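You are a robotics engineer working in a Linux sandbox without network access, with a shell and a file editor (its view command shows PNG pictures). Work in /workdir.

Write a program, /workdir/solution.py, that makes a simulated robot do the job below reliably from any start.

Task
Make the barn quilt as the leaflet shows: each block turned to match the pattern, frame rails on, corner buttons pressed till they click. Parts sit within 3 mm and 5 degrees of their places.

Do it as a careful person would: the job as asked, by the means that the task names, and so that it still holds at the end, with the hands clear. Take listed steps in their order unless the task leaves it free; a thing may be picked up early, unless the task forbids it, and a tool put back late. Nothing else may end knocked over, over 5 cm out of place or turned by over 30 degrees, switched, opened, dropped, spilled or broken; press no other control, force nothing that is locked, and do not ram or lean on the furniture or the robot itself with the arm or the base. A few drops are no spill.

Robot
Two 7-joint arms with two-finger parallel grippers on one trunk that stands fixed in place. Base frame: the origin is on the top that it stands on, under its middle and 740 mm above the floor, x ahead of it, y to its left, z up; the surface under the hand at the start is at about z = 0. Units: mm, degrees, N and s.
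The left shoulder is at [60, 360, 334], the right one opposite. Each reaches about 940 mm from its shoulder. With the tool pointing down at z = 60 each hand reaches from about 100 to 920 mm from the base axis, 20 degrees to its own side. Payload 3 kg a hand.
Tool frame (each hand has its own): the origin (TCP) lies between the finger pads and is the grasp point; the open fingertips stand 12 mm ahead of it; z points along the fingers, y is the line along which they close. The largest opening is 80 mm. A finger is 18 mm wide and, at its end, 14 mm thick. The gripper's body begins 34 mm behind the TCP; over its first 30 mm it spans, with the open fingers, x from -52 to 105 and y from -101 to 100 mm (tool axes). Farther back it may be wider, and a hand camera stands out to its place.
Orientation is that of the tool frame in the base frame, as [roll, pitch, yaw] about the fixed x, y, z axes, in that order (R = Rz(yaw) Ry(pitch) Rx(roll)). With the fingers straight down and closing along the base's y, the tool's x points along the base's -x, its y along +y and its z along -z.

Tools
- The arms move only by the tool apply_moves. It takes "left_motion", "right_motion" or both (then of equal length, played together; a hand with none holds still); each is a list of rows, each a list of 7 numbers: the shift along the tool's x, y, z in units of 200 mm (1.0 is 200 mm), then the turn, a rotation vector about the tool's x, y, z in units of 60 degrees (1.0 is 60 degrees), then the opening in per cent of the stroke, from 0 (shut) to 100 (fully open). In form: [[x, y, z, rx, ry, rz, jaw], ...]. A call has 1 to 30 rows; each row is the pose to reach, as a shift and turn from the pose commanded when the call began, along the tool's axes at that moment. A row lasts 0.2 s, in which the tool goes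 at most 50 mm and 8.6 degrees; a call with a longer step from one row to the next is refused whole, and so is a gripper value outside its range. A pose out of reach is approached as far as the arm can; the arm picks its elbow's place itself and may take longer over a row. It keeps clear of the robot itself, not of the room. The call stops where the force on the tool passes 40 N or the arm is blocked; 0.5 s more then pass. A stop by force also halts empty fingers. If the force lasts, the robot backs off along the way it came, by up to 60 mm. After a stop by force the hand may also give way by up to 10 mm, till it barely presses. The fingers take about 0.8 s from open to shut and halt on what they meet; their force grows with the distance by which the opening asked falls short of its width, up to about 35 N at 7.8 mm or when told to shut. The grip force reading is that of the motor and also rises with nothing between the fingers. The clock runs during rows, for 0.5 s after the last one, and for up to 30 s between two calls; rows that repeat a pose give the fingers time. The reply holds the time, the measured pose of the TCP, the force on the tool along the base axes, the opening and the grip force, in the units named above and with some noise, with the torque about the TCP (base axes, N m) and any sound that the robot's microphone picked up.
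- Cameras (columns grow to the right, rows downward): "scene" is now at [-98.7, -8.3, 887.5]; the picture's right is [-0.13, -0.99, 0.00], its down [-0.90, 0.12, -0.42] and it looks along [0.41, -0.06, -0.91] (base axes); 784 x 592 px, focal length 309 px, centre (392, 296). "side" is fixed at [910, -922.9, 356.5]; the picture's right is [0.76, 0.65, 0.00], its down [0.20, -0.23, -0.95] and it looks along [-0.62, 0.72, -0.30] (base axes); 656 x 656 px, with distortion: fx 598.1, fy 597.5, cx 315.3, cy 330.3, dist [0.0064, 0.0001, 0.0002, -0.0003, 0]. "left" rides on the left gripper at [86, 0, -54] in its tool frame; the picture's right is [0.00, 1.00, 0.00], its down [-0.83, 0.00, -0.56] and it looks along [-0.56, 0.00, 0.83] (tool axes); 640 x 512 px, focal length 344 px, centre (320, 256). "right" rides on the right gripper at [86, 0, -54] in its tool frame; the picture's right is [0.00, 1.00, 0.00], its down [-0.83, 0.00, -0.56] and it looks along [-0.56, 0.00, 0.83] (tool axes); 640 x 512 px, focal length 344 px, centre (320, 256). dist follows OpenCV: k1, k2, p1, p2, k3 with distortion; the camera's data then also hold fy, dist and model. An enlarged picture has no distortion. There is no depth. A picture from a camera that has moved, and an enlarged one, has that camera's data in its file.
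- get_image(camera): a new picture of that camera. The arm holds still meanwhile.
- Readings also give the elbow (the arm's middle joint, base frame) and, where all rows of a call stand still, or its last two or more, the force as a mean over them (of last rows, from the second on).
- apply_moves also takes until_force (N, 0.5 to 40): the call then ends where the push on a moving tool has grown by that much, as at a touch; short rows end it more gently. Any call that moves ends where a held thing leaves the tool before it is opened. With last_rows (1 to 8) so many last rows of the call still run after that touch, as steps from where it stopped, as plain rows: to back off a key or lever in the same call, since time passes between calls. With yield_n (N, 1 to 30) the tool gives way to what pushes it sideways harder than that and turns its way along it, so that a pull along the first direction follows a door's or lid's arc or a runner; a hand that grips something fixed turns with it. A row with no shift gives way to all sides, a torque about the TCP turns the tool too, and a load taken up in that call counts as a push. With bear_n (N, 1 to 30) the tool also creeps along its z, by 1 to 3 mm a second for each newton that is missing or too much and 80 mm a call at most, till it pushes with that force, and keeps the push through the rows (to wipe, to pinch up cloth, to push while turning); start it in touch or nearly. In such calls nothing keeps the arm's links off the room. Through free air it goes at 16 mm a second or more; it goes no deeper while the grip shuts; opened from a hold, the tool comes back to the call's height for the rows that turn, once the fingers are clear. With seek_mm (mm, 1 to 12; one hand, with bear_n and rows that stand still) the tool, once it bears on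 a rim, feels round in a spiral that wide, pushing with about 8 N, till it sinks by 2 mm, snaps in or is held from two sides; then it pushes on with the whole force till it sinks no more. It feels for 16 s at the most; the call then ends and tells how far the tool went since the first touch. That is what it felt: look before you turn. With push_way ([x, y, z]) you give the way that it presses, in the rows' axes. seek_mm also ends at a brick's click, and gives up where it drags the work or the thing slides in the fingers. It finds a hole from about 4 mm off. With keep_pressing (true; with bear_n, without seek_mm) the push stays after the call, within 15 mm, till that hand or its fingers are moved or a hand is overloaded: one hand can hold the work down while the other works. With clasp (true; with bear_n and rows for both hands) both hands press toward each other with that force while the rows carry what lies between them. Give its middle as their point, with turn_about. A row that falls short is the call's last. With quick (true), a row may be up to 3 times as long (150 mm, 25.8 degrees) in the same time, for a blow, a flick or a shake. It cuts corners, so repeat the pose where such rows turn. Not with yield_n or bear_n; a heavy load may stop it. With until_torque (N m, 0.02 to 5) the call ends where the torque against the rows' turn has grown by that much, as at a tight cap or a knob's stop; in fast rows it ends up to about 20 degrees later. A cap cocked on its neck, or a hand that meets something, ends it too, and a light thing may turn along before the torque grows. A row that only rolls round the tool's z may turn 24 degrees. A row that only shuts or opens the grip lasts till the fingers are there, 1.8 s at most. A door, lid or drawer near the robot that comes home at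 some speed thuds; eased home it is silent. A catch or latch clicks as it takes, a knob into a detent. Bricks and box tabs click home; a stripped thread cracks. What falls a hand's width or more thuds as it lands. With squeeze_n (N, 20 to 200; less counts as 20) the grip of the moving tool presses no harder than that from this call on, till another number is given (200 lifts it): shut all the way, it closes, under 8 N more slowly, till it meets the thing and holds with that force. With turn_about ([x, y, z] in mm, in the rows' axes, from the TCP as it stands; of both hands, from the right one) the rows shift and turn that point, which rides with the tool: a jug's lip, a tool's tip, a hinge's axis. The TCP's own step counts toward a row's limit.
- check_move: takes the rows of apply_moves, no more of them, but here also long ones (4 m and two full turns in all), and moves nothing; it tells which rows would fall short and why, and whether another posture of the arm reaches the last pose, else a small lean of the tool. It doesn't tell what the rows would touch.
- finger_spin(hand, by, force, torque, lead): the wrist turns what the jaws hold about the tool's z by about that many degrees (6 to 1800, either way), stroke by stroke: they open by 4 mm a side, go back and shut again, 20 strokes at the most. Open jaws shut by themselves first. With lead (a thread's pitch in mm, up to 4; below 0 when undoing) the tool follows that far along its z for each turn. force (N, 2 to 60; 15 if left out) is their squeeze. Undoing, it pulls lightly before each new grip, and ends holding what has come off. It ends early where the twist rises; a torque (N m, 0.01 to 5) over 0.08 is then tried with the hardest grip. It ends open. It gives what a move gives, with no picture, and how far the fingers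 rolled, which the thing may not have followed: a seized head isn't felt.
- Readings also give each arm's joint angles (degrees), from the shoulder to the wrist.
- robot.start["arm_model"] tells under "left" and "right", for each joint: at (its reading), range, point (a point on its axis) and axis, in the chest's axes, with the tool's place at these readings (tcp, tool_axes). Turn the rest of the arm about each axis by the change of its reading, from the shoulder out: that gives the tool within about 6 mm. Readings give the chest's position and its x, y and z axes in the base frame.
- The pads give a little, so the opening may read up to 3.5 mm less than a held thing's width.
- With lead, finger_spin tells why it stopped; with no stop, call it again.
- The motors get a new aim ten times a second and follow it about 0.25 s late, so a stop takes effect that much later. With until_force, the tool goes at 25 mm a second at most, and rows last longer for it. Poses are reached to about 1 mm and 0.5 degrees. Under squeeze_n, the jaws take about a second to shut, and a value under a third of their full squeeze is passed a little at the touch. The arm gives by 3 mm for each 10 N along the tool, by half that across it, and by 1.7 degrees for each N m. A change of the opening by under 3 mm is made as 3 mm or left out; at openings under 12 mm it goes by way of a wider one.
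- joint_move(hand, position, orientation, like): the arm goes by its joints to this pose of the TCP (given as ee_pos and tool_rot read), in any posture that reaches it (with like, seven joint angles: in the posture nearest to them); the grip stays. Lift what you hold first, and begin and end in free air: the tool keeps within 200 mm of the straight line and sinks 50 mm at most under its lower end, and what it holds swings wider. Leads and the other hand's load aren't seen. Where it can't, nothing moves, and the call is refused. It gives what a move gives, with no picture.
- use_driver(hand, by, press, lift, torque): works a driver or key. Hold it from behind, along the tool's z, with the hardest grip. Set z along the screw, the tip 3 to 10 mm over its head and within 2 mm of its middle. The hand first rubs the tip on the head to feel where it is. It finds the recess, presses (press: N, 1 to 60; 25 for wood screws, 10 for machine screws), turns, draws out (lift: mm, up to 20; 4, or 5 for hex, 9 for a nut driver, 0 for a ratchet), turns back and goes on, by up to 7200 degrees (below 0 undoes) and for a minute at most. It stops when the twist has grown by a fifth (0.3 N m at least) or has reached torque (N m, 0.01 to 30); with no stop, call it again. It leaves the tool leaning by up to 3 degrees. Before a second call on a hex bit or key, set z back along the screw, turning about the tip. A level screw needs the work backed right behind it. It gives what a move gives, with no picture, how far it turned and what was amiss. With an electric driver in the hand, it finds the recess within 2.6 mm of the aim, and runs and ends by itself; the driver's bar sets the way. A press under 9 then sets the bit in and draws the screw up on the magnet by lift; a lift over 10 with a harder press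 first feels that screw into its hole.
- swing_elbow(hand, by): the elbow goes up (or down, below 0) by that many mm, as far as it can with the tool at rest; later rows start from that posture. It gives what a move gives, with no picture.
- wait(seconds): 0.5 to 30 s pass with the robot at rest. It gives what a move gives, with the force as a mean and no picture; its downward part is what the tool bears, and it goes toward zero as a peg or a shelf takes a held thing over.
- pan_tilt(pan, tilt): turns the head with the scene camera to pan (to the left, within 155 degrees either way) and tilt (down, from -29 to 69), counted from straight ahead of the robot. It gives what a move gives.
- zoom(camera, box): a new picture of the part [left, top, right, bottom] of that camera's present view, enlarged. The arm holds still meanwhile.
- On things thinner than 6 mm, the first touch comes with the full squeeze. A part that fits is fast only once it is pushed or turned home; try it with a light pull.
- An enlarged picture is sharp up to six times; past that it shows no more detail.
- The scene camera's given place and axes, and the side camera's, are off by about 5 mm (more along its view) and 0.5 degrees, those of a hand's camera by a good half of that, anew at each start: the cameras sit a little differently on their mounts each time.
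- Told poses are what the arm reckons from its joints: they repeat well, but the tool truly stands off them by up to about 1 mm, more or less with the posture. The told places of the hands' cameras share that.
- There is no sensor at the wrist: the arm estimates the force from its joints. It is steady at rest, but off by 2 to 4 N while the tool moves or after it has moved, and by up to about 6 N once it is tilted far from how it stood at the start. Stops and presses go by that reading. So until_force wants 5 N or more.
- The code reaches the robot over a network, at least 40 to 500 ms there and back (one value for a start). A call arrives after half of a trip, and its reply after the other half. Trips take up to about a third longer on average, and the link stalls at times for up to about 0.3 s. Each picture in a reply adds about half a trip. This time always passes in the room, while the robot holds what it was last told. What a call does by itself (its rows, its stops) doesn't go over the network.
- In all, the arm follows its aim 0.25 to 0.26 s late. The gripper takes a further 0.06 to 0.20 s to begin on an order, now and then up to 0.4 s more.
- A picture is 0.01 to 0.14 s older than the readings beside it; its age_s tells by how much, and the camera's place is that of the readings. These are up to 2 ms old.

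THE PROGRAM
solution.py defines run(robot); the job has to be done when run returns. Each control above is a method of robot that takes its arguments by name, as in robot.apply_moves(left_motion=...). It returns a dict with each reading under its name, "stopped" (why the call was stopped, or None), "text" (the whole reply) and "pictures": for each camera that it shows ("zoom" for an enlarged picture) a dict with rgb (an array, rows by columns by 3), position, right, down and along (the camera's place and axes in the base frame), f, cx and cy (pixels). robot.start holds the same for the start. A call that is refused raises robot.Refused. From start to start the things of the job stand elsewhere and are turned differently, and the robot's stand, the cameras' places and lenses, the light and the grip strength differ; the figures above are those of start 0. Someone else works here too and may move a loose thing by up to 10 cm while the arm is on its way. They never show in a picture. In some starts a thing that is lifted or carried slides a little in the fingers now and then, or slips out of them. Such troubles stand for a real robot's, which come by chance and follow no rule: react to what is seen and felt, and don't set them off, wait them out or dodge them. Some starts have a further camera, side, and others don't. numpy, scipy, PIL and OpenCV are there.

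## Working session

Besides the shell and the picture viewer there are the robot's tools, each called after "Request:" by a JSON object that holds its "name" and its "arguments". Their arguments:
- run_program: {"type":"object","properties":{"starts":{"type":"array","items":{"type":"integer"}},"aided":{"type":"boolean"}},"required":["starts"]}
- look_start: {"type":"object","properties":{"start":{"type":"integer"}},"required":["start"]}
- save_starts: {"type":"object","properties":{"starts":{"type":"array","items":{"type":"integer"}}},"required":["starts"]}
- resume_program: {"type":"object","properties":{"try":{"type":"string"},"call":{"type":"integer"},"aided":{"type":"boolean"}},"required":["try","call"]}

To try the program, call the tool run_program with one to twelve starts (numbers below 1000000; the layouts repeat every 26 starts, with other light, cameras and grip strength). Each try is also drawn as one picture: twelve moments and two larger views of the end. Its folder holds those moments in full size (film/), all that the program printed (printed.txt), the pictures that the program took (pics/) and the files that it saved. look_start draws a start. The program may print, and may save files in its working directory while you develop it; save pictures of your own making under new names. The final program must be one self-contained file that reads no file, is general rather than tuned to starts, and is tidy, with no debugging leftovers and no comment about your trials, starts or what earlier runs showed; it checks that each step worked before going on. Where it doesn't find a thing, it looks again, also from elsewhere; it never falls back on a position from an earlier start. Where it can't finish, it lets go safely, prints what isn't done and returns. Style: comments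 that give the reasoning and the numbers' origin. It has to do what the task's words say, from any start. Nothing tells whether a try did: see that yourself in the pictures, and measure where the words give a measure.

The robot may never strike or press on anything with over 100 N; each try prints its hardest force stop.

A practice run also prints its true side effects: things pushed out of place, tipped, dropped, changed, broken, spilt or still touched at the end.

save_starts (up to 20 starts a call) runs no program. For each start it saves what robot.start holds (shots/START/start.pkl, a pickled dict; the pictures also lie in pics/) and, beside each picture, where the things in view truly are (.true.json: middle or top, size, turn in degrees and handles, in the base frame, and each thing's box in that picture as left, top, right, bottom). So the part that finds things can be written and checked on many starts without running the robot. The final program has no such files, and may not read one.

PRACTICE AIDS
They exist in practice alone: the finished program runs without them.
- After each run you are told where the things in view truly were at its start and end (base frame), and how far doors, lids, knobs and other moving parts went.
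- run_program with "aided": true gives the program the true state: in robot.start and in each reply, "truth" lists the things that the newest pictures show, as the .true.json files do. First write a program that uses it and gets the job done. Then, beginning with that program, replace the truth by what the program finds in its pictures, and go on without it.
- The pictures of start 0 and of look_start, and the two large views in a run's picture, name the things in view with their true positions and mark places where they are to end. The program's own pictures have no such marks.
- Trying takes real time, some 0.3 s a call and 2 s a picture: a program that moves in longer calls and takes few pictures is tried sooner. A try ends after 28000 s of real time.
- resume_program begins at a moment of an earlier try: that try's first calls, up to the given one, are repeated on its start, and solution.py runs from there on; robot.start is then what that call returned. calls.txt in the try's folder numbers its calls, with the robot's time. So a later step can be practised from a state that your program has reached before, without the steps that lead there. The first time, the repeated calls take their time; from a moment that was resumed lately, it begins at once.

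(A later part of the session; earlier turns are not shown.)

```bash
cd /workdir && cat > /tmp/e7.py <<'EOF'
exec(open('/workdir/dev/sub.py').read())
sub('f_plan.py','{42: 5, 52: 7, -26: 7}','{42: 5, 52: 7, 58: 9, -26: 7}')
EOF
python /tmp/e7.py && bash dev/build.sh && timeout 400 bash dev/par.sh 18; cat dev/z_debug.py | cut -c1-200; python - <<'EOF'
import sys;sys.path.insert(0,'/workdir/dev')
from lay import things
import numpy as np
o=[]
for i in range(26):
    for t in things(i):
        if t['name'].split()[0] in('yellow','blue','red','green','white') and 'paint' not in t['name']:
            c=np.array(t['centre'][:2]);d=[np.hypot(*(c-a)) for a in([60,360],[60,-360])]
            if min(d)<185: o.append((int(min(d)),i,t['name'].split()[-1],c.tolist()))
print(sorted(o)[:25])
EOF
```

```text
2442 solution.py
18 OK t=634 cpu=33 e=1.4  ['corners'] Rb, Rf 


# ---- development only: record every call
import pickle as _pickle, traceback as _tb, time as _time
class _Rec:
    def __init__(s, robot):
        s._r = robot; s.Refused = robot.Refused; s.start = robot.start; s.log = [('start', {}, s._strip(robot.start))]
    def _strip(s, r):
        r = dict(r); r['pictures'] = {k: {a: b for a, b in dict(p).items() if a != 'rgb'} for k, p in (r.get('pictures') or {}).items()}; return r
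    def __getattr__(s, name):
        def f(**kw):
            try: r = getattr(s._r, name)(**kw)
            except s.Refused as e:
                s.log.append((name, kw, str(e))); print('REFUSED', name, str(e)[:200]); raise
            s.log.append((name, kw, s._strip(r))); return r
        return f
_say = Scout.say
def _dump(job, text):
    _say(job, text)
    if isinstance(text, Setback) and job.map:
        rig = job.rig; robot, rig.robot = rig.robot, None; reading, rig.reading = rig.reading, robot._strip(rig.reading)
        open(f'snap{len(robot.log) - 1}.pkl', 'wb').write(_pickle.dumps(_plain(job)))
        rig.robot, rig.reading = robot, reading
def _plain(o):
    if isinstance(o, Kind): return ('KIND', o.name)
    if isinstance(o, (Scout, Rig, Map, Room, Board, Place, Part, Plan, Camera)): return ('OBJ', type(o).__name__, id(o), {k: _plain(v) for k, v in o.__dict__.items()})
    if isinstance(o, dict): return {k: _plain(v) for k, v in o.items()}
    if isinstance(o, list): return [_plain(v) for v in o]
    return o
Scout.say = _dump
_run = run
def run(robot):
    np.set_printoptions(suppress=True, precision=1, linewidth=200, legacy='1.25')
    rec = _Rec(robot); t0 = _time.time(); out = open('log.txt', 'w')
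    import builtins
    def _print(*a):
        builtins.print(f'[{len(rec.log) - 1}]', *a, file=out, flush=True)
    globals()['print'] = _print
    try: _run(rec)
    except Exception: _tb.print_exc(file=out); builtins.print(_tb.format_exc()[-400:])
    finally:
        _pickle.dump(rec.log, open('calls.pkl', 'wb')); builtins.print('real', round(_time.time() - t0), 'cpu', round(_time.process_time())); out.close()
[(124, 18, 'block', [83.0, 238.0]), (129, 3, 'block', [124.0, 247.0]), (131, 17, 'block', [137.0, 253.0]), (141, 7, 'block', [168.0, 269.0]), (144, 22, 'rail', [192.0, -420.0]), (145, 10, 'rail', [190.0, -426.0]), (150, 3, 'rail', [172.0, -460.0]), (151, 17, 'rail', [208.0, -328.0]), (152, 18, 'rail', [177.0, -262.0]), (154, 6, 'rail', [195.0, -435.0]), (156, 25, 'block', [120.0, -215.0]), (157, 15, 'rail', [198.0, -435.0]), (159, 9, 'block', [115.0, -210.0]), (159, 14, 'block', [202.0, -288.0]), (162, 16, 'block', [45.0, -198.0]), (162, 21, 'rail', [208.0, -427.0]), (164, 6, 'rail', [224.0, -360.0]), (164, 7, 'rail', [223.0, -336.0]), (164, 11, 'rail', [212.0, -423.0]), (164, 16, 'block', [174.0, -241.0]), (164, 20, 'block', [184.0, -252.0]), (166, 11, 'rail', [172.0, -483.0]), (168, 3, 'rail', [226.0, -388.0]), (171, 15, 'block', [95.0, -192.0]), (175, 1, 'block', [30.0, -187.0])]
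```

```bash
cd /workdir; wc -l src/*.py; ls runs | tail -12; cat dev/par.sh; cat dev/build.sh
```

```text
   123 src/a_base.py
   205 src/b_kit.py
   153 src/c_arm.py
   415 src/d_vision.py
   137 src/e_room.py
   400 src/f_plan.py
   142 src/g_rig.py
   174 src/h_map.py
   651 src/i_job.py
  2400 total
014_start32
014_start36
014_start39
014_start40
015_start32
015_start37
015_start38
015_start39
015_start41
015_start42
015_start44
015_start45
cd /workdir; echo "$@" | tr ' ' '\n' | xargs -P2 -I{} python dev/sim.py {} 2>&1 | stdbuf -oL cut -c1-330
cd /workdir; cat src/[a-z]_*.py > solution.py; [ "$1" = final ] || cat dev/z_debug.py >> solution.py; python -c "import ast;ast.parse(open('solution.py').read())"; wc -l solution.py
```

```bash
cd /workdir; bash dev/build.sh; (nohup bash dev/par.sh $(seq 0 25) > /tmp/fake_all.txt 2>&1 &); echo started
```

```text
2442 solution.py
started
```

Request:
{"name": "run_program", "arguments": {"starts": [44,29,43,33,46,47,48,49], "aided": true}}

```text
start 44: the program ran to its end; ended at 1161 s after 628 calls; force stops 0; side effects: none; picture: runs/016_start44/film.png
truly, at the start (base frame, mm): quilt backing board middle [274.0, -87.0, 14.0], turned -92.0 degrees; yellow block middle [311.0, 145.0, 10.0], turned -83.0 degrees; blue striped block middle [122.0, 16.0, 10.0], turned -5.0 degrees; blue striped block middle [305.0, 239.0, 10.0], turned -104.0 degrees; blue striped block middle [450.0, 164.0, 10.0], turned 117.0 degrees; blue striped block middle [83.0, 238.0, 10.0], turned 147.0 degrees; red triangle block middle [442.0, 261.0, 10.0], turned 125.0 degrees; red triangle block middle [224.0, 176.0, 10.0], turned -124.0 degrees; red triangle block middle [200.0, 76.0, 10.0], turned 165.0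 degrees; red triangle block middle [387.0, 82.0, 10.0], turned 15.0 degrees; green frame rail middle [177.0, -262.0, 10.0], turned 23.0 degrees; green frame rail middle [254.0, -335.0, 10.0], turned -4.0 degrees; green frame rail middle [232.0, -395.0, 10.0], turned -6.0 degrees; green frame rail middle [222.0, -474.0, 10.0], turned 14.0 degrees; white corner button middle [316.0, -258.0, 16.0], turned -123.0 degrees; white corner button middle [405.0, -230.0, 16.0], turned -71.0 degrees
truly, at the end (base frame, mm): quilt backing board middle [274.0, -87.0, 14.0], turned -92.0 degrees; yellow block middle [274.0, -87.0, 22.0], turned -92.0 degrees; blue striped block middle [272.0, -137.0, 22.0], turned -2.0 degrees; blue striped block middle [323.0, -89.0, 22.0], turned 88.0 degrees; blue striped block middle [275.0, -37.0, 22.0], turned 178.0 degrees; blue striped block middle [224.0, -85.0, 22.0], turned -92.0 degrees; red triangle block middle [222.0, -135.0, 22.0], turned -2.0 degrees; red triangle block middle [225.0, -36.0, 22.0], turned -92.0 degrees; red triangle block middle [325.0, -39.0, 22.0], turned 178.0 degrees; red triangle block middle [322.0, -139.0, 22.0], turned 88.0 degrees; green frame rail middle [186.0, -84.0, 22.0], turned 88.0 degrees; green frame rail middle [271.0, -175.0, 22.0], turned -2.0 degrees; green frame rail middle [277.0, 0.0, 22.0], turned -2.0 degrees; green frame rail middle [361.0, -90.0, 22.0], turned 88.0 degrees; white corner button middle [189.0, 3.0, 28.0], turned -125.0 degrees; white corner button middle [358.0, -178.0, 28.0], turned -74.0 degrees
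real 4451 cpu 69

start 29: the program ran to its end; ended at 757 s after 549 calls; force stops 0; side effects: none; picture: runs/016_start29/film.png
truly, at the start (base frame, mm): quilt backing board middle [249.0, -124.0, 14.0], turned -94.0 degrees; yellow block middle [296.0, 146.0, 10.0], turned -97.0 degrees; blue striped block middle [212.0, 84.0, 10.0], turned 11.0 degrees; blue striped block middle [304.0, 279.0, 10.0], turned -122.0 degrees; blue striped block middle [425.0, 160.0, 10.0], turned 59.0 degrees; blue striped block middle [124.0, 247.0, 10.0], turned -149.0 degrees; red triangle block middle [513.0, 216.0, 10.0], turned 124.0 degrees; red triangle block middle [90.0, 142.0, 10.0], turned -80.0 degrees; red triangle block middle [294.0, 64.0, 10.0], turned 179.0 degrees; red triangle block middle [426.0, 35.0, 10.0], turned 5.0 degrees; green frame rail middle [226.0, -281.0, 10.0], turned 3.0 degrees; green frame rail middle [253.0, -337.0, 10.0], turned -5.0 degrees; green frame rail middle [226.0, -388.0, 10.0], turned 1.0 degrees; green frame rail middle [172.0, -460.0, 10.0], turned 15.0 degrees; white corner button middle [337.0, -288.0, 16.0], turned -71.0 degrees; white corner button middle [431.0, -319.0, 16.0], turned -76.0 degrees
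truly, at the end (base frame, mm): quilt backing board middle [314.0, -137.0, 14.0], turned -94.0 degrees; yellow block middle [314.0, -137.0, 22.0], turned -94.0 degrees; blue striped block middle [364.0, -140.0, 22.0], turned 86.0 degrees; blue striped block middle [264.0, -134.0, 22.0], turned -94.0 degrees; blue striped block middle [318.0, -87.0, 22.0], turned 176.0 degrees; blue striped block middle [310.0, -186.0, 22.0], turned -4.0 degrees; red triangle block middle [268.0, -84.0, 22.0], turned -94.0 degrees; red triangle block middle [261.0, -183.0, 22.0], turned -4.0 degrees; red triangle block middle [367.0, -90.0, 22.0], turned 176.0 degrees; red triangle block middle [360.0, -190.0, 22.0], turned 86.0 degrees; green frame rail middle [320.0, -49.0, 22.0], turned -4.0 degrees; green frame rail middle [308.0, -224.0, 22.0], turned -4.0 degrees; green frame rail middle [227.0, -131.0, 22.0], turned 86.0 degrees; green frame rail middle [401.0, -143.0, 22.0], turned 86.0 degrees; white corner button middle [221.0, -218.0, 28.0], turned -50.0 degrees; white corner button middle [395.0, -230.0, 28.0], turned -49.0 degrees
real 3025 cpu 59

start 43: the program ran to its end; ended at 1916 s after 1179 calls; force stops 3, the hardest at 40 N; side effects: none; picture: runs/016_start43/film.png
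truly, at the start (base frame, mm): quilt backing board middle [241.0, -108.0, 14.0], turned -71.0 degrees; yellow block middle [301.0, 143.0, 10.0], turned -75.0 degrees; blue striped block middle [173.0, 79.0, 10.0], turned 27.0 degrees; blue striped block middle [287.0, 279.0, 10.0], turned -105.0 degrees; blue striped block middle [472.0, 145.0, 10.0], turned 85.0 degrees; blue striped block middle [137.0, 253.0, 10.0], turned 176.0 degrees; red triangle block middle [489.0, 246.0, 10.0], turned 79.0 degrees; red triangle block middle [175.0, 178.0, 10.0], turned -72.0 degrees; red triangle block middle [287.0, 66.0, 10.0], turned 172.0 degrees; red triangle block middle [384.0, 93.0, 10.0], turned 28.0 degrees; green frame rail middle [256.0, -269.0, 10.0], turned 2.0 degrees; green frame rail middle [208.0, -328.0, 10.0], turned 0.0 degrees; green frame rail middle [268.0, -397.0, 10.0], turned -7.0 degrees; green frame rail middle [217.0, -489.0, 10.0], turned -16.0 degrees; white corner button middle [392.0, -269.0, 16.0], turned -119.0 degrees; white corner button middle [342.0, -320.0, 16.0], turned -98.0 degrees
truly, at the end (base frame, mm): quilt backing board middle [514.0, 191.0, 14.0], turned -134.0 degrees; yellow block middle [514.0, 191.0, 22.0], turned -134.0 degrees; blue striped block middle [550.0, 156.0, 22.0], turned 46.0 degrees; blue striped block middle [549.0, 227.0, 22.0], turned 136.0 degrees; blue striped block middle [480.0, 155.0, 22.0], turned -44.0 degrees; blue striped block middle [478.0, 225.0, 22.0], turned -134.0 degrees; red triangle block middle [444.0, 189.0, 22.0], turned -44.0 degrees; red triangle block middle [513.0, 261.0, 22.0], turned -134.0 degrees; red triangle block middle [585.0, 192.0, 22.0], turned 136.0 degrees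; red triangle block middle [516.0, 120.0, 22.0], turned 46.0 degrees; green frame rail middle [454.0, 128.0, 22.0], turned -44.0 degrees; green frame rail middle [360.0, -632.0, 10.0], turned -49.0 degrees; green frame rail middle [575.0, 254.0, 22.0], turned -44.0 degrees; green frame rail middle [577.0, 130.0, 22.0], turned 46.0 degrees; white corner button middle [392.0, -269.0, 16.0], turned -119.0 degrees; white corner button middle [342.0, -320.0, 16.0], turned -98.0 degrees
real 11015 cpu 133

start 33: the program ran to its end; ended at 812 s after 552 calls; force stops 0; side effects: none; picture: runs/016_start33/film.png
truly, at the start (base frame, mm): quilt backing board middle [294.0, -103.0, 14.0], turned -81.0 degrees; yellow block middle [287.0, 142.0, 10.0], turned -97.0 degrees; blue striped block middle [160.0, 75.0, 10.0], turned 7.0 degrees; blue striped block middle [310.0, 288.0, 10.0], turned -88.0 degrees; blue striped block middle [382.0, 154.0, 10.0], turned 65.0 degrees; blue striped block middle [168.0, 269.0, 10.0], turned -137.0 degrees; red triangle block middle [472.0, 238.0, 10.0], turned 88.0 degrees; red triangle block middle [114.0, 153.0, 10.0], turned -120.0 degrees; red triangle block middle [294.0, 56.0, 10.0], turned -173.0 degrees; red triangle block middle [458.0, 68.0, 10.0], turned 12.0 degrees; green frame rail middle [242.0, -279.0, 10.0], turned 2.0 degrees; green frame rail middle [223.0, -336.0, 10.0], turned -9.0 degrees; green frame rail middle [250.0, -390.0, 10.0], turned 0.0 degrees; green frame rail middle [246.0, -472.0, 10.0], turned 2.0 degrees; white corner button middle [385.0, -263.0, 16.0], turned -68.0 degrees; white corner button middle [431.0, -291.0, 16.0], turned -104.0 degrees
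truly, at the end (base frame, mm): quilt backing board middle [293.0, -103.0, 14.0], turned -82.0 degrees; yellow block middle [293.0, -103.0, 22.0], turned -82.0 degrees; blue striped block middle [301.0, -152.0, 22.0], turned 8.0 degrees; blue striped block middle [286.0, -53.0, 22.0], turned -172.0 degrees; blue striped block middle [343.0, -95.0, 22.0], turned 98.0 degrees; blue striped block middle [244.0, -110.0, 22.0], turned -82.0 degrees; red triangle block middle [251.0, -159.0, 22.0], turned 8.0 degrees; red triangle block middle [237.0, -60.0, 22.0], turned -82.0 degrees; red triangle block middle [336.0, -46.0, 22.0], turned -171.0 degrees; red triangle block middle [350.0, -145.0, 22.0], turned 99.0 degrees; green frame rail middle [306.0, -189.0, 22.0], turned 9.0 degrees; green frame rail middle [207.0, -115.0, 22.0], turned 98.0 degrees; green frame rail middle [281.0, -16.0, 22.0], turned 8.0 degrees; green frame rail middle [380.0, -90.0, 22.0], turned 99.0 degrees; white corner button middle [393.0, -176.0, 28.0], turned -61.0 degrees; white corner button middle [367.0, -3.0, 28.0], turned -67.0 degrees
real 3178 cpu 50

start 46: the program ran to its end; ended at 824 s after 523 calls; force stops 0; side effects: none; picture: runs/016_start46/film.png
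truly, at the start (base frame, mm): quilt backing board middle [379.0, -204.0, 14.0], turned -41.0 degrees; yellow block middle [171.0, -45.0, 10.0], turned -15.0 degrees; blue striped block middle [184.0, -252.0, 10.0], turned 69.0 degrees; blue striped block middle [106.0, 50.0, 10.0], turned -39.0 degrees; blue striped block middle [334.0, 32.0, 10.0], turned 128.0 degrees; blue striped block middle [41.0, -164.0, 10.0], turned -104.0 degrees; red triangle block middle [232.0, 114.0, 10.0], turned 107.0 degrees; red triangle block middle [86.0, -86.0, 10.0], turned -29.0 degrees; red triangle block middle [232.0, -112.0, 10.0], turned -120.0 degrees; red triangle block middle [277.0, -57.0, 10.0], turned 46.0 degrees; green frame rail middle [424.0, -378.0, 10.0], turned 49.0 degrees; green frame rail middle [469.0, -411.0, 10.0], turned 44.0 degrees; green frame rail middle [445.0, -519.0, 10.0], turned 41.0 degrees; green frame rail middle [594.0, -519.0, 10.0], turned 46.0 degrees; white corner button middle [569.0, -213.0, 16.0], turned -57.0 degrees; white corner button middle [516.0, -305.0, 16.0], turned -32.0 degrees
truly, at the end (base frame, mm): quilt backing board middle [379.0, -204.0, 14.0], turned -41.0 degrees; yellow block middle [379.0, -204.0, 22.0], turned -41.0 degrees; blue striped block middle [417.0, -236.0, 22.0], turned 49.0 degrees; blue striped block middle [346.0, -242.0, 22.0], turned -41.0 degrees; blue striped block middle [412.0, -166.0, 22.0], turned 139.0 degrees; blue striped block middle [341.0, -171.0, 22.0], turned -131.0 degrees; red triangle block middle [449.0, -198.0, 22.0], turned 139.0 degrees; red triangle block middle [384.0, -274.0, 22.0], turned 49.0 degrees; red triangle block middle [308.0, -209.0, 22.0], turned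 -41.0 degrees; red triangle block middle [373.0, -133.0, 22.0], turned -131.0 degrees; green frame rail middle [445.0, -261.0, 22.0], turned 49.0 degrees; green frame rail middle [436.0, -137.0, 22.0], turned 139.0 degrees; green frame rail middle [313.0, -147.0, 22.0], turned 49.0 degrees; green frame rail middle [322.0, -270.0, 22.0], turned -41.0 degrees; white corner button middle [370.0, -80.0, 28.0], turned -38.0 degrees; white corner button middle [502.0, -194.0, 28.0], turned -15.0 degrees
real 3192 cpu 55

start 47: the program ran to its end; ended at 1014 s after 621 calls; force stops 0; side effects: none; picture: runs/016_start47/film.png
truly, at the start (base frame, mm): quilt backing board middle [247.0, -268.0, 14.0], turned -100.0 degrees; yellow block middle [240.0, -7.0, 10.0], turned -81.0 degrees; blue striped block middle [57.0, -109.0, 10.0], turned -5.0 degrees; blue striped block middle [237.0, 118.0, 10.0], turned -84.0 degrees; blue striped block middle [351.0, 10.0, 10.0], turned 71.0 degrees; blue striped block middle [150.0, 118.0, 10.0], turned 176.0 degrees; red triangle block middle [327.0, 130.0, 10.0], turned 84.0 degrees; red triangle block middle [91.0, -27.0, 10.0], turned -79.0 degrees; red triangle block middle [263.0, -79.0, 10.0], turned 171.0 degrees; red triangle block middle [367.0, -102.0, 10.0], turned 2.0 degrees; green frame rail middle [208.0, -427.0, 10.0], turned 9.0 degrees; green frame rail middle [208.0, -481.0, 10.0], turned 1.0 degrees; green frame rail middle [216.0, -534.0, 10.0], turned 3.0 degrees; green frame rail middle [263.0, -649.0, 10.0], turned -1.0 degrees; white corner button middle [318.0, -420.0, 16.0], turned -84.0 degrees; white corner button middle [387.0, -462.0, 16.0], turned -72.0 degrees
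truly, at the end (base frame, mm): quilt backing board middle [277.0, -103.0, 14.0], turned -101.0 degrees; yellow block middle [277.0, -103.0, 22.0], turned -101.0 degrees; blue striped block middle [268.0, -152.0, 22.0], turned -11.0 degrees; blue striped block middle [286.0, -54.0, 22.0], turned 169.0 degrees; blue striped block middle [326.0, -112.0, 22.0], turned 80.0 degrees; blue striped block middle [228.0, -93.0, 22.0], turned -101.0 degrees; red triangle block middle [335.0, -63.0, 22.0], turned 169.0 degrees; red triangle block middle [219.0, -143.0, 22.0], turned -11.0 degrees; red triangle block middle [317.0, -161.0, 22.0], turned 79.0 degrees; red triangle block middle [237.0, -44.0, 22.0], turned -100.0 degrees; green frame rail middle [363.0, -119.0, 22.0], turned 79.0 degrees; green frame rail middle [191.0, -86.0, 22.0], turned 79.0 degrees; green frame rail middle [261.0, -189.0, 22.0], turned -11.0 degrees; green frame rail middle [293.0, -17.0, 22.0], turned 169.0 degrees; white corner button middle [175.0, -172.0, 28.0], turned -35.0 degrees; white corner button middle [379.0, -33.0, 28.0], turned -54.0 degrees
real 4037 cpu 63

start 48: the program ran to its end; ended at 959 s after 617 calls; force stops 0; side effects: none; picture: runs/016_start48/film.png
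truly, at the start (base frame, mm): quilt backing board middle [296.0, -255.0, 14.0], turned -100.0 degrees; yellow block middle [289.0, 21.0, 10.0], turned -88.0 degrees; blue striped block middle [130.0, -180.0, 10.0], turned -33.0 degrees; blue striped block middle [282.0, 134.0, 10.0], turned -83.0 degrees; blue striped block middle [437.0, -12.0, 10.0], turned 90.0 degrees; blue striped block middle [204.0, 111.0, 10.0], turned -157.0 degrees; red triangle block middle [396.0, 75.0, 10.0], turned 79.0 degrees; red triangle block middle [100.0, -42.0, 10.0], turned -82.0 degrees; red triangle block middle [279.0, -56.0, 10.0], turned 179.0 degrees; red triangle block middle [345.0, -87.0, 10.0], turned -3.0 degrees; green frame rail middle [192.0, -420.0, 10.0], turned 2.0 degrees; green frame rail middle [238.0, -476.0, 10.0], turned -5.0 degrees; green frame rail middle [268.0, -552.0, 10.0], turned -1.0 degrees; green frame rail middle [162.0, -616.0, 10.0], turned 10.0 degrees; white corner button middle [323.0, -411.0, 16.0], turned -74.0 degrees; white corner button middle [433.0, -433.0, 16.0], turned -71.0 degrees
truly, at the end (base frame, mm): quilt backing board middle [328.0, -163.0, 14.0], turned -77.0 degrees; yellow block middle [328.0, -163.0, 22.0], turned -77.0 degrees; blue striped block middle [279.0, -175.0, 22.0], turned -77.0 degrees; blue striped block middle [339.0, -212.0, 22.0], turned 13.0 degrees; blue striped block middle [377.0, -152.0, 22.0], turned 104.0 degrees; blue striped block middle [317.0, -115.0, 22.0], turned -167.0 degrees; red triangle block middle [388.0, -200.0, 22.0], turned 103.0 degrees; red triangle block middle [291.0, -224.0, 22.0], turned 13.0 degrees; red triangle block middle [365.0, -103.0, 22.0], turned -167.0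 degrees; red triangle block middle [268.0, -126.0, 22.0], turned -77.0 degrees; green frame rail middle [243.0, -183.0, 22.0], turned 103.0 degrees; green frame rail middle [413.0, -143.0, 22.0], turned 103.0 degrees; green frame rail middle [348.0, -248.0, 22.0], turned 13.0 degrees; green frame rail middle [308.0, -78.0, 22.0], turned 13.0 degrees; white corner button middle [263.0, -269.0, 28.0], turned -62.0 degrees; white corner button middle [433.0, -228.0, 28.0], turned -59.0 degrees
real 3688 cpu 80

start 49: the program ran to its end; ended at 1046 s after 593 calls; force stops 0; side effects: none; picture: runs/016_start49/film.png
truly, at the start (base frame, mm): quilt backing board middle [313.0, -248.0, 14.0], turned -29.0 degrees; yellow block middle [165.0, -20.0, 10.0], turned -47.0 degrees; blue striped block middle [131.0, -188.0, 10.0], turned 60.0 degrees; blue striped block middle [106.0, 29.0, 10.0], turned -58.0 degrees; blue striped block middle [249.0, 47.0, 10.0], turned 134.0 degrees; blue striped block middle [19.0, -125.0, 10.0], turned -160.0 degrees; red triangle block middle [174.0, 132.0, 10.0], turned 139.0 degrees; red triangle block middle [137.0, -88.0, 10.0], turned -45.0 degrees; red triangle block middle [216.0, -71.0, 10.0], turned -134.0 degrees; red triangle block middle [332.0, -22.0, 10.0], turned 55.0 degrees; green frame rail middle [367.0, -443.0, 10.0], turned 52.0 degrees; green frame rail middle [464.0, -428.0, 10.0], turned 43.0 degrees; green frame rail middle [513.0, -479.0, 10.0], turned 40.0 degrees; green frame rail middle [581.0, -546.0, 10.0], turned 34.0 degrees; white corner button middle [435.0, -365.0, 16.0], turned -45.0 degrees; white corner button middle [581.0, -236.0, 16.0], turned -10.0 degrees
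truly, at the end (base frame, mm): quilt backing board middle [372.0, -233.0, 14.0], turned -29.0 degrees; yellow block middle [372.0, -233.0, 22.0], turned -118.0 degrees; blue striped block middle [328.0, -209.0, 22.0], turned -119.0 degrees; blue striped block middle [348.0, -276.0, 22.0], turned -29.0 degrees; blue striped block middle [396.0, -188.0, 22.0], turned 151.0 degrees; blue striped block middle [416.0, -256.0, 22.0], turned 61.0 degrees; red triangle block middle [392.0, -300.0, 22.0], turned 62.0 degrees; red triangle block middle [304.0, -252.0, 22.0], turned -29.0 degrees; red triangle block middle [352.0, -165.0, 22.0], turned -119.0 degrees; red triangle block middle [439.0, -213.0, 22.0], turned 151.0 degrees; green frame rail middle [295.0, -190.0, 22.0], turned 62.0 degrees; green frame rail middle [448.0, -275.0, 22.0], turned 61.0 degrees; green frame rail middle [413.0, -156.0, 22.0], turned 151.0 degrees; green frame rail middle [330.0, -309.0, 22.0], turned -29.0 degrees; white corner button middle [407.0, -351.0, 28.0], turned -44.0 degrees; white corner button middle [337.0, -114.0, 28.0], turned 20.0 degrees
real 4165 cpu 83
```

```bash
cd /workdir; cat /tmp/fake_all.txt | cut -c1-200; for s in 44 29 43 33 46 47 48 49; do echo "== $s"; grep -E "^\[[0-9]+\] [0-9]+ s:" runs/016_start$s/log.txt | grep -v "is in place" | cut -c1-200; done
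```

```text
1 OK t=591 cpu=38 e=0.5   Rb 
0 OK t=669 cpu=54 e=0.3 (-5.6, 349, {'room': (-5, [65, -41, 114])}, ['move_aside', 'take', 'move', 'call', 'apply_moves'], [37, 0, 45, -168, -24, 155, 29], [-50, -18, 0, -75, 0, 57, 0])  SLIDE, Rb, Rb
2 OK t=583 cpu=48 e=0.4   SLIDE 
3 OK t=644 cpu=51 e=1.7   SLIDE, Rb, Rf 
4 OK t=612 cpu=58 e=1.8   SLIDE, Rf 
5 OK t=668 cpu=70 e=1.0 (-7.7, 366, {'loadroom': (-7,)}, ['travel', 'swing', 'joint_move', 'call', 'joint_move'], [0, 0, 75, -161, 83, 139, 72], [-50, -18, 0, -75, 0, 57, 0])  Rf, SLIDE, Rb, #12 right
6 OK t=624 cpu=84 e=0.8   Rc, SLIDE, Rf 
7 OK t=584 cpu=89 e=0.6   Rb 
8 OK t=641 cpu=76 e=0.5   SLIDE, Rb, Rc 
9 OK t=717 cpu=69 e=1.1   SLIDE, Rb, Rb, Rb, Rb 
10 OK t=698 cpu=59 e=0.4   Rb, Rr, Rr, SLIDE, Rf 
11 OK t=671 cpu=57 e=0.7   Rr, Rr, SLIDE, Rf 
12 OK t=684 cpu=60 e=1.3   Rc, SLIDE, Rb, Rr, Rf 
13 OK t=672 cpu=50 e=0.4   Rc, SLIDE, Ry, Rb, Rr 
14 OK t=687 cpu=95 e=0.4 (-5.1, 623, {'room': (-5, [672, -130, 283])}, ['travel', 'swing', 'joint_move', 'call', 'joint_move'], [-17, 31, 31, -106, 26, 134, 116], [-75, -18, 0, -75, 0, 57, 0])  SLIDE,
15 OK t=746 cpu=80 e=0.6   Ry, Rr, Rr, SLIDE, Rb, Rf 
16 OK t=649 cpu=48 e=0.4  ['corners'] Rb, Rb, Rb 
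17 OK t=638 cpu=52 e=0.6   SLIDE, Rb, Rf 
18 OK t=634 cpu=37 e=1.4  ['corners'] Rb, Rf 
20 OK t=599 cpu=39 e=0.5 (-8.2, 297, {'room': (-8, [28, -40, 279])}, ['place_one', 'take', 'move', 'call', 'apply_moves'], [-14, -15, 113, -167, 93, 156, -98], [-50, -18, 0, -75, 0, 57, 0])  #9 right 
19 OK t=682 cpu=115 e=0.4   SLIDE, #5 there is no way for right arm, Rb, #8 thing is not where it was, Rb 
21 OK t=810 cpu=78 e=0.5   Ry, Rb, Rr, Rr, SLIDE, Rb, Rr, Rf 
22 OK t=718 cpu=65 e=0.9   Rr, Rb, Rr, SLIDE, Rr, Rf 
23 OK t=652 cpu=60 e=0.6   SLIDE, Rb, Rb 
24 OK t=673 cpu=59 e=0.8   Rr, Rr, SLIDE, Rb 
25 OK t=649 cpu=51 e=0.9   Rf, SLIDE, Rb 
== 44
[134] 242 s: no blue striped block can be reached
[154] 276 s: the right arm can't go the planned way
[173] 315 s: the right hand has set a blue striped block aside
[212] 394 s: a part has slipped out of the fingers
[404] 747 s: the thing is not where it was
[478] 887 s: the right hand has set a frame rail aside
[628] 1159 s: the quilt is finished
== 29
[33] 45 s: the board is not where it was
[168] 235 s: the right hand has set a blue striped block aside
[401] 558 s: the right hand has set a frame rail aside
[549] 756 s: the quilt is finished
== 43
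[44] 56 s: the thing is not where it was
[63] 78 s: the board is slid into easy reach
[186] 244 s: the right hand has set a blue striped block aside
[450] 624 s: the right hand has set a frame rail aside
[463] 647 s: the board is not where it was
[487] 684 s: the fingers met something on the way down
[514] 728 s: the left hand has set a frame rail aside
[555] 808 s: the frame rail does not go into its place
[562] 819 s: the right hand has set a frame rail aside
[602] 894 s: the frame rail does not go into its place
[609] 905 s: the right hand has set a frame rail aside
[650] 982 s: the frame rail does not go into its place
[657] 993 s: the right hand has set a frame rail aside
[700] 1070 s: the frame rail does not go into its place
[707] 1082 s: the right hand has set a frame rail aside
[751] 1149 s: the frame rail does not go into its place
[758] 1160 s: the right hand has set a frame rail aside
[798] 1235 s: the frame rail does not go into its place
[805] 1247 s: the right hand has set a frame rail aside
[846] 1323 s: the frame rail does not go into its place
[853] 1335 s: the right hand has set a frame rail aside
[891] 1400 s: the frame rail does not go into its place
[899] 1415 s: the right hand has set a frame rail aside
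[946] 1499 s: the frame rail does not go into its place
[954] 1514 s: the right hand has set a frame rail aside
[995] 1592 s: the frame rail does not go into its place
[1003] 1607 s: the right hand has set a frame rail aside
[1043] 1686 s: the frame rail does not go into its place
[1051] 1701 s: the right hand has set a frame rail aside
[1089] 1780 s: the frame rail does not go into its place
[1097] 1795 s: the right hand has set a frame rail aside
[1115] 1819 s: the right hand has set a frame rail aside
[1135] 1847 s: the right hand has set a frame rail aside
[1156] 1884 s: the right hand has set a frame rail aside
[1175] 1909 s: the right hand has set a frame rail aside
[1179] 1916 s: not done: 1 x frame rail, 4 x corner button
== 33
[63] 90 s: a part has slipped out of the fingers
[186] 284 s: the right hand has set a blue striped block aside
[552] 812 s: the quilt is finished
== 46
[150] 238 s: the thing is not where it was
[171] 274 s: the right hand has set a blue striped block aside
[523] 823 s: the quilt is finished
== 47
[43] 70 s: the right hand has set a yellow block aside
[62] 103 s: the right hand has set a blue striped block aside
[83] 140 s: the right hand has set a red triangle block aside
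[105] 184 s: the right hand has set a red triangle block aside
[130] 217 s: the board is slid into easy reach
[473] 777 s: the right hand has set a frame rail aside
[621] 1013 s: the quilt is finished
== 48
[45] 73 s: the right hand has set a red triangle block aside
[58] 91 s: a part has slipped out of the fingers
[87] 144 s: the right hand has set a red triangle block aside
[107] 170 s: the board is slid into easy reach
[440] 671 s: a part has slipped out of the fingers
[463] 710 s: the fingers don't hold what they should
[617] 958 s: the quilt is finished
== 49
[43] 74 s: the board is slid into easy reach
[103] 172 s: the thing is not where it was
[111] 191 s: the right hand fell short of its aim: out of reach
[118] 209 s: the right hand fell short of its aim: out of reach
[138] 265 s: the right hand has set a blue striped block aside
[185] 356 s: the right hand has set a blue striped block aside
[233] 439 s: the right hand has set a blue striped block aside
[593] 1044 s: the quilt is finished
```

View /workdir/runs/016_start43/film.png

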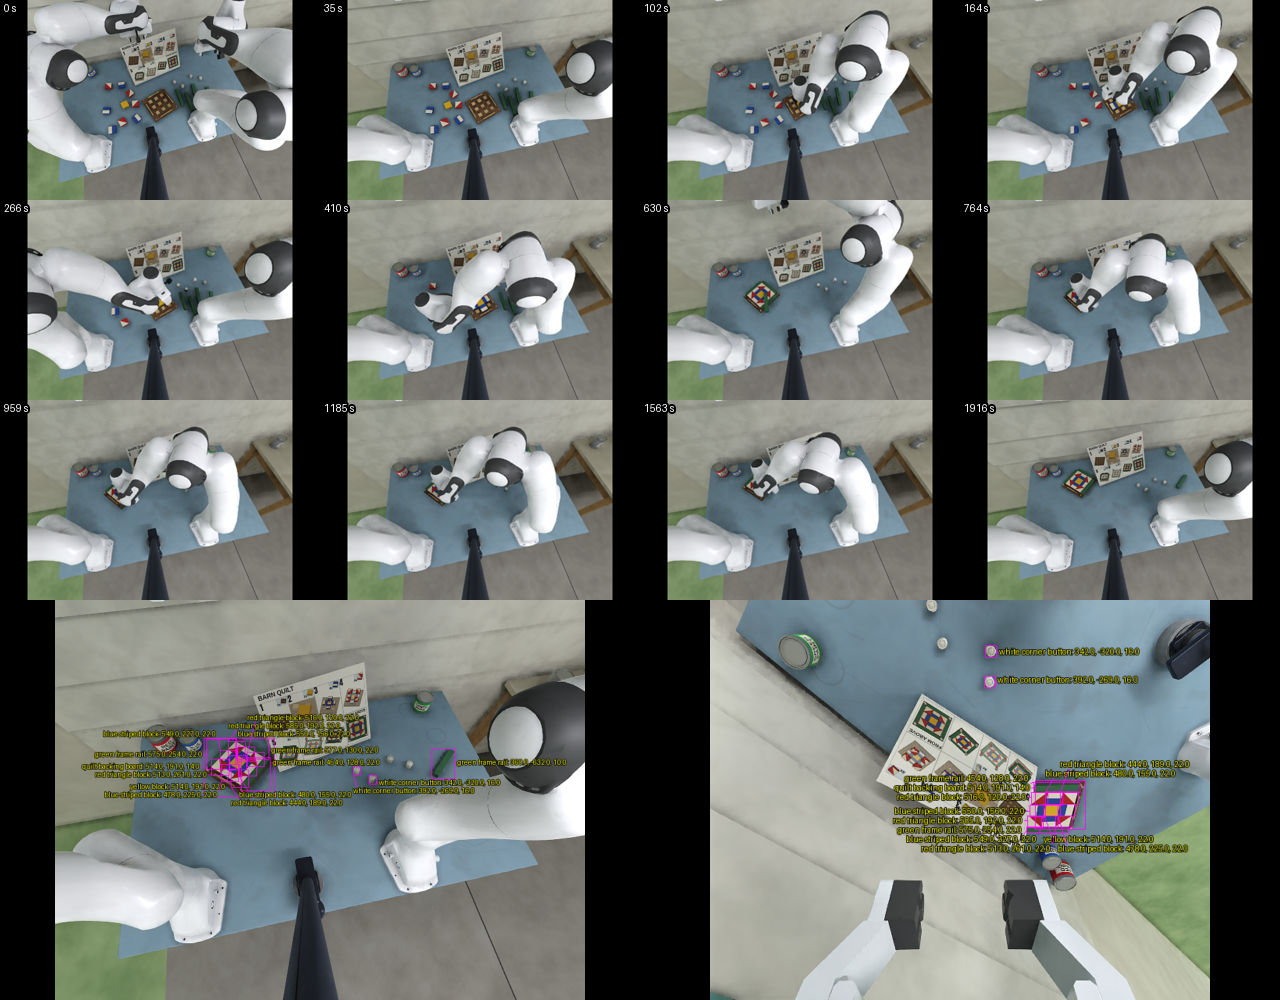

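```bash
cd /workdir; cat dev/f.sh; . dev/f.sh; f 016_start43 380 565 | cut -c1-220
```

```text
f () 
{ 
    awk -F'[][]' -v a=$2 -v b=$3 '$2>=a && $2<=b' runs/$1/log.txt | sed -E 's/([0-9]\.[0-9]{2})[0-9]+/\1/g; s/stopped in row [0-9]+ \(right hand\): //; s/"the force on the tool changed.*//' | cut -c1-170
}
[392] held counts 66 66 66 [-0. -0.  0.  0.  0.  0.]
[392] miss [ 1.5  1.1 15.1] grasp [-0.3 -0.2 23.3] (0.75, array([270.6, -93.3,   0.5]), 19.40)
[395] held counts 66 66 66 [-0.1  0.   0.3 -0.   0.2 -0. ]
[395] miss [0.3 0.4 0.8] grasp [-0.3 -0.3 23.1] (0.71, array([270.4, -93.3,   0.8]), 19.26)
[397] down 26.92 26.61 [-0.8, -0.4, -1.7]
[401] press 9 0.30 [-0.8, 0.9, 0.9] False
[405] share 1.0
[405] 558 s: a frame rail is in place
[419] held counts 62 61 65 [ 0.  -0.  -0.1 -0.  -0.2 -0. ]
[419] miss [ 0.9  0.8 14.5] grasp [ 0.4 -0.  23.4] (0.83, array([270.2, -93.3,   0.7]), 19.38)
[422] held counts 60 60 63 [ 0.2 -0.1 -0.5 -0.   1.   0. ]
[422] miss [0.2 0.5 1.1] grasp [-0.3  0.6 24.3] (0.82, array([270.2, -93.6,   0.8]), 19.38)
[424] down 25.54 25.50 [1.0, -1.1, 0.6]
[428] press 9 0.02 [0.7, -1.8, 2.6] False
[432] share 1.0
[432] 596 s: a frame rail is in place
[446] held counts 14 32 76 [  5.9  -1.9 -17.5   0.  -14.4   0.9]
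[450] 624 s: the right hand has set a frame rail aside
[463] 647 s: the board is not where it was
[483] stray frame rail (array([320.8, 129.8,  12. ]), 0.0, 127.65)
[487] 684 s: the fingers met something on the way down
[497] worth 1.15 0.93 [(0.79, 0), (0.6, 83), (0.79, 2)]
[497] socket 0.80 1.00 0.45
[497] stray frame rail (array([310.1, 149.4,  32.1]), 0.45, -0.18)
[510] held counts 67 73 75 [ 0.  -0.  -0.6 -0.  -0.6 -0. ]
[514] 728 s: the left hand has set a frame rail aside
[532] held counts 66 69 85 [ 4.5 -0.  -0.1 -0.  -0.  -0. ]
[532] miss [ 1.2  0.9 14. ] grasp [-0.2  0.2 20.7] (0.59, array([390.8, 182.5,   1.1]), 37.79)
[535] held counts 70 75 89 [ 3. -0.  0. -0. -0. -0.]
[535] miss [0.7 0.7 1. ] grasp [ 0.   0.2 20.7] (0.66, array([390.5, 182.8,   0.8]), 37.80)
[537] down 31.61 26.12 [1.4, 0.5, 1.2]
[540] held counts 72 75 91 [ 2.4 -0.  -0.  -0.1  0.  -0. ]
[540] miss [0.4 0.7 0.5] grasp [ 0.1  0.2 20.8] (0.64, array([390.7, 182.9,   0.7]), 37.80)
[542] down 31.77 25.97 [2.3, 1.3, 0.7]
[543] seek 8]
[547] held counts 60 70 91 [ 4.6  0.  -0.1  0.1 -0.6 -0. ]
[547] miss [5.6 0.9 3.5] grasp [-0.3  0.2 19.7] (0.67, array([396.3, 182.5,   0.6]), 38.29)
[550] held counts 71 78 91 [ 2.9 -0.  -0.  -0.1  0.1 -0. ]
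[550] miss [0.6 0.6 2. ] grasp [ 0.   0.2 20.7] (0.62, array([396.4, 182. ,   0.9]), 38.23)
[552] down 31.48 26.43 [1.8, 0.0, -0.1]
[553] seek .9]
[555] 808 s: the frame rail does not go into its place
[558] held counts 64 70 75 [ 0.  -0.  -0.5 -0.  -0.6  0. ]
[562] 819 s: the right hand has set a frame rail aside
the right tool went since the first touch: [5.5, -2.4, -0.2]
the right tool went since the first touch: [5.2, -2.7, -0.5]
the right tool went since the first touch: [4.8, -2.8, -0.1]
the right tool went since the first touch: [5.6, -2.6, 0.0]
right joints allow a turn about the tool's z of: [50.0, -350.0]
the right tool went since the first touch: [4.6, -2.9, 0.1]
right joints allow a turn about the tool's z of: [50.0, -350.0]
right joints allow a turn about the tool's z of: [50.0, -350.0]
right joints allow a turn about the tool's z of: [50.0, -340.0]
the right tool went since the first touch: [4.8, -2.8, -0.1]
right joints allow a turn about the tool's z of: [50.0, -340.0]
the right tool went since the first touch: [5.2, -3.1, 0.0]
right joints allow a turn about the tool's z of: [50.0, -340.0]
the right tool went since the first touch: [4.9, -3.2, -0.4]
right joints allow a turn about the tool's z of: [50.0, -340.0]
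the right tool went since the first touch: [4.5, -2.3, 0.0]
the right tool went since the first touch: [4.9, -2.8, -0.1]
right joints allow a turn about the tool's z of: [50.0, -340.0]
```

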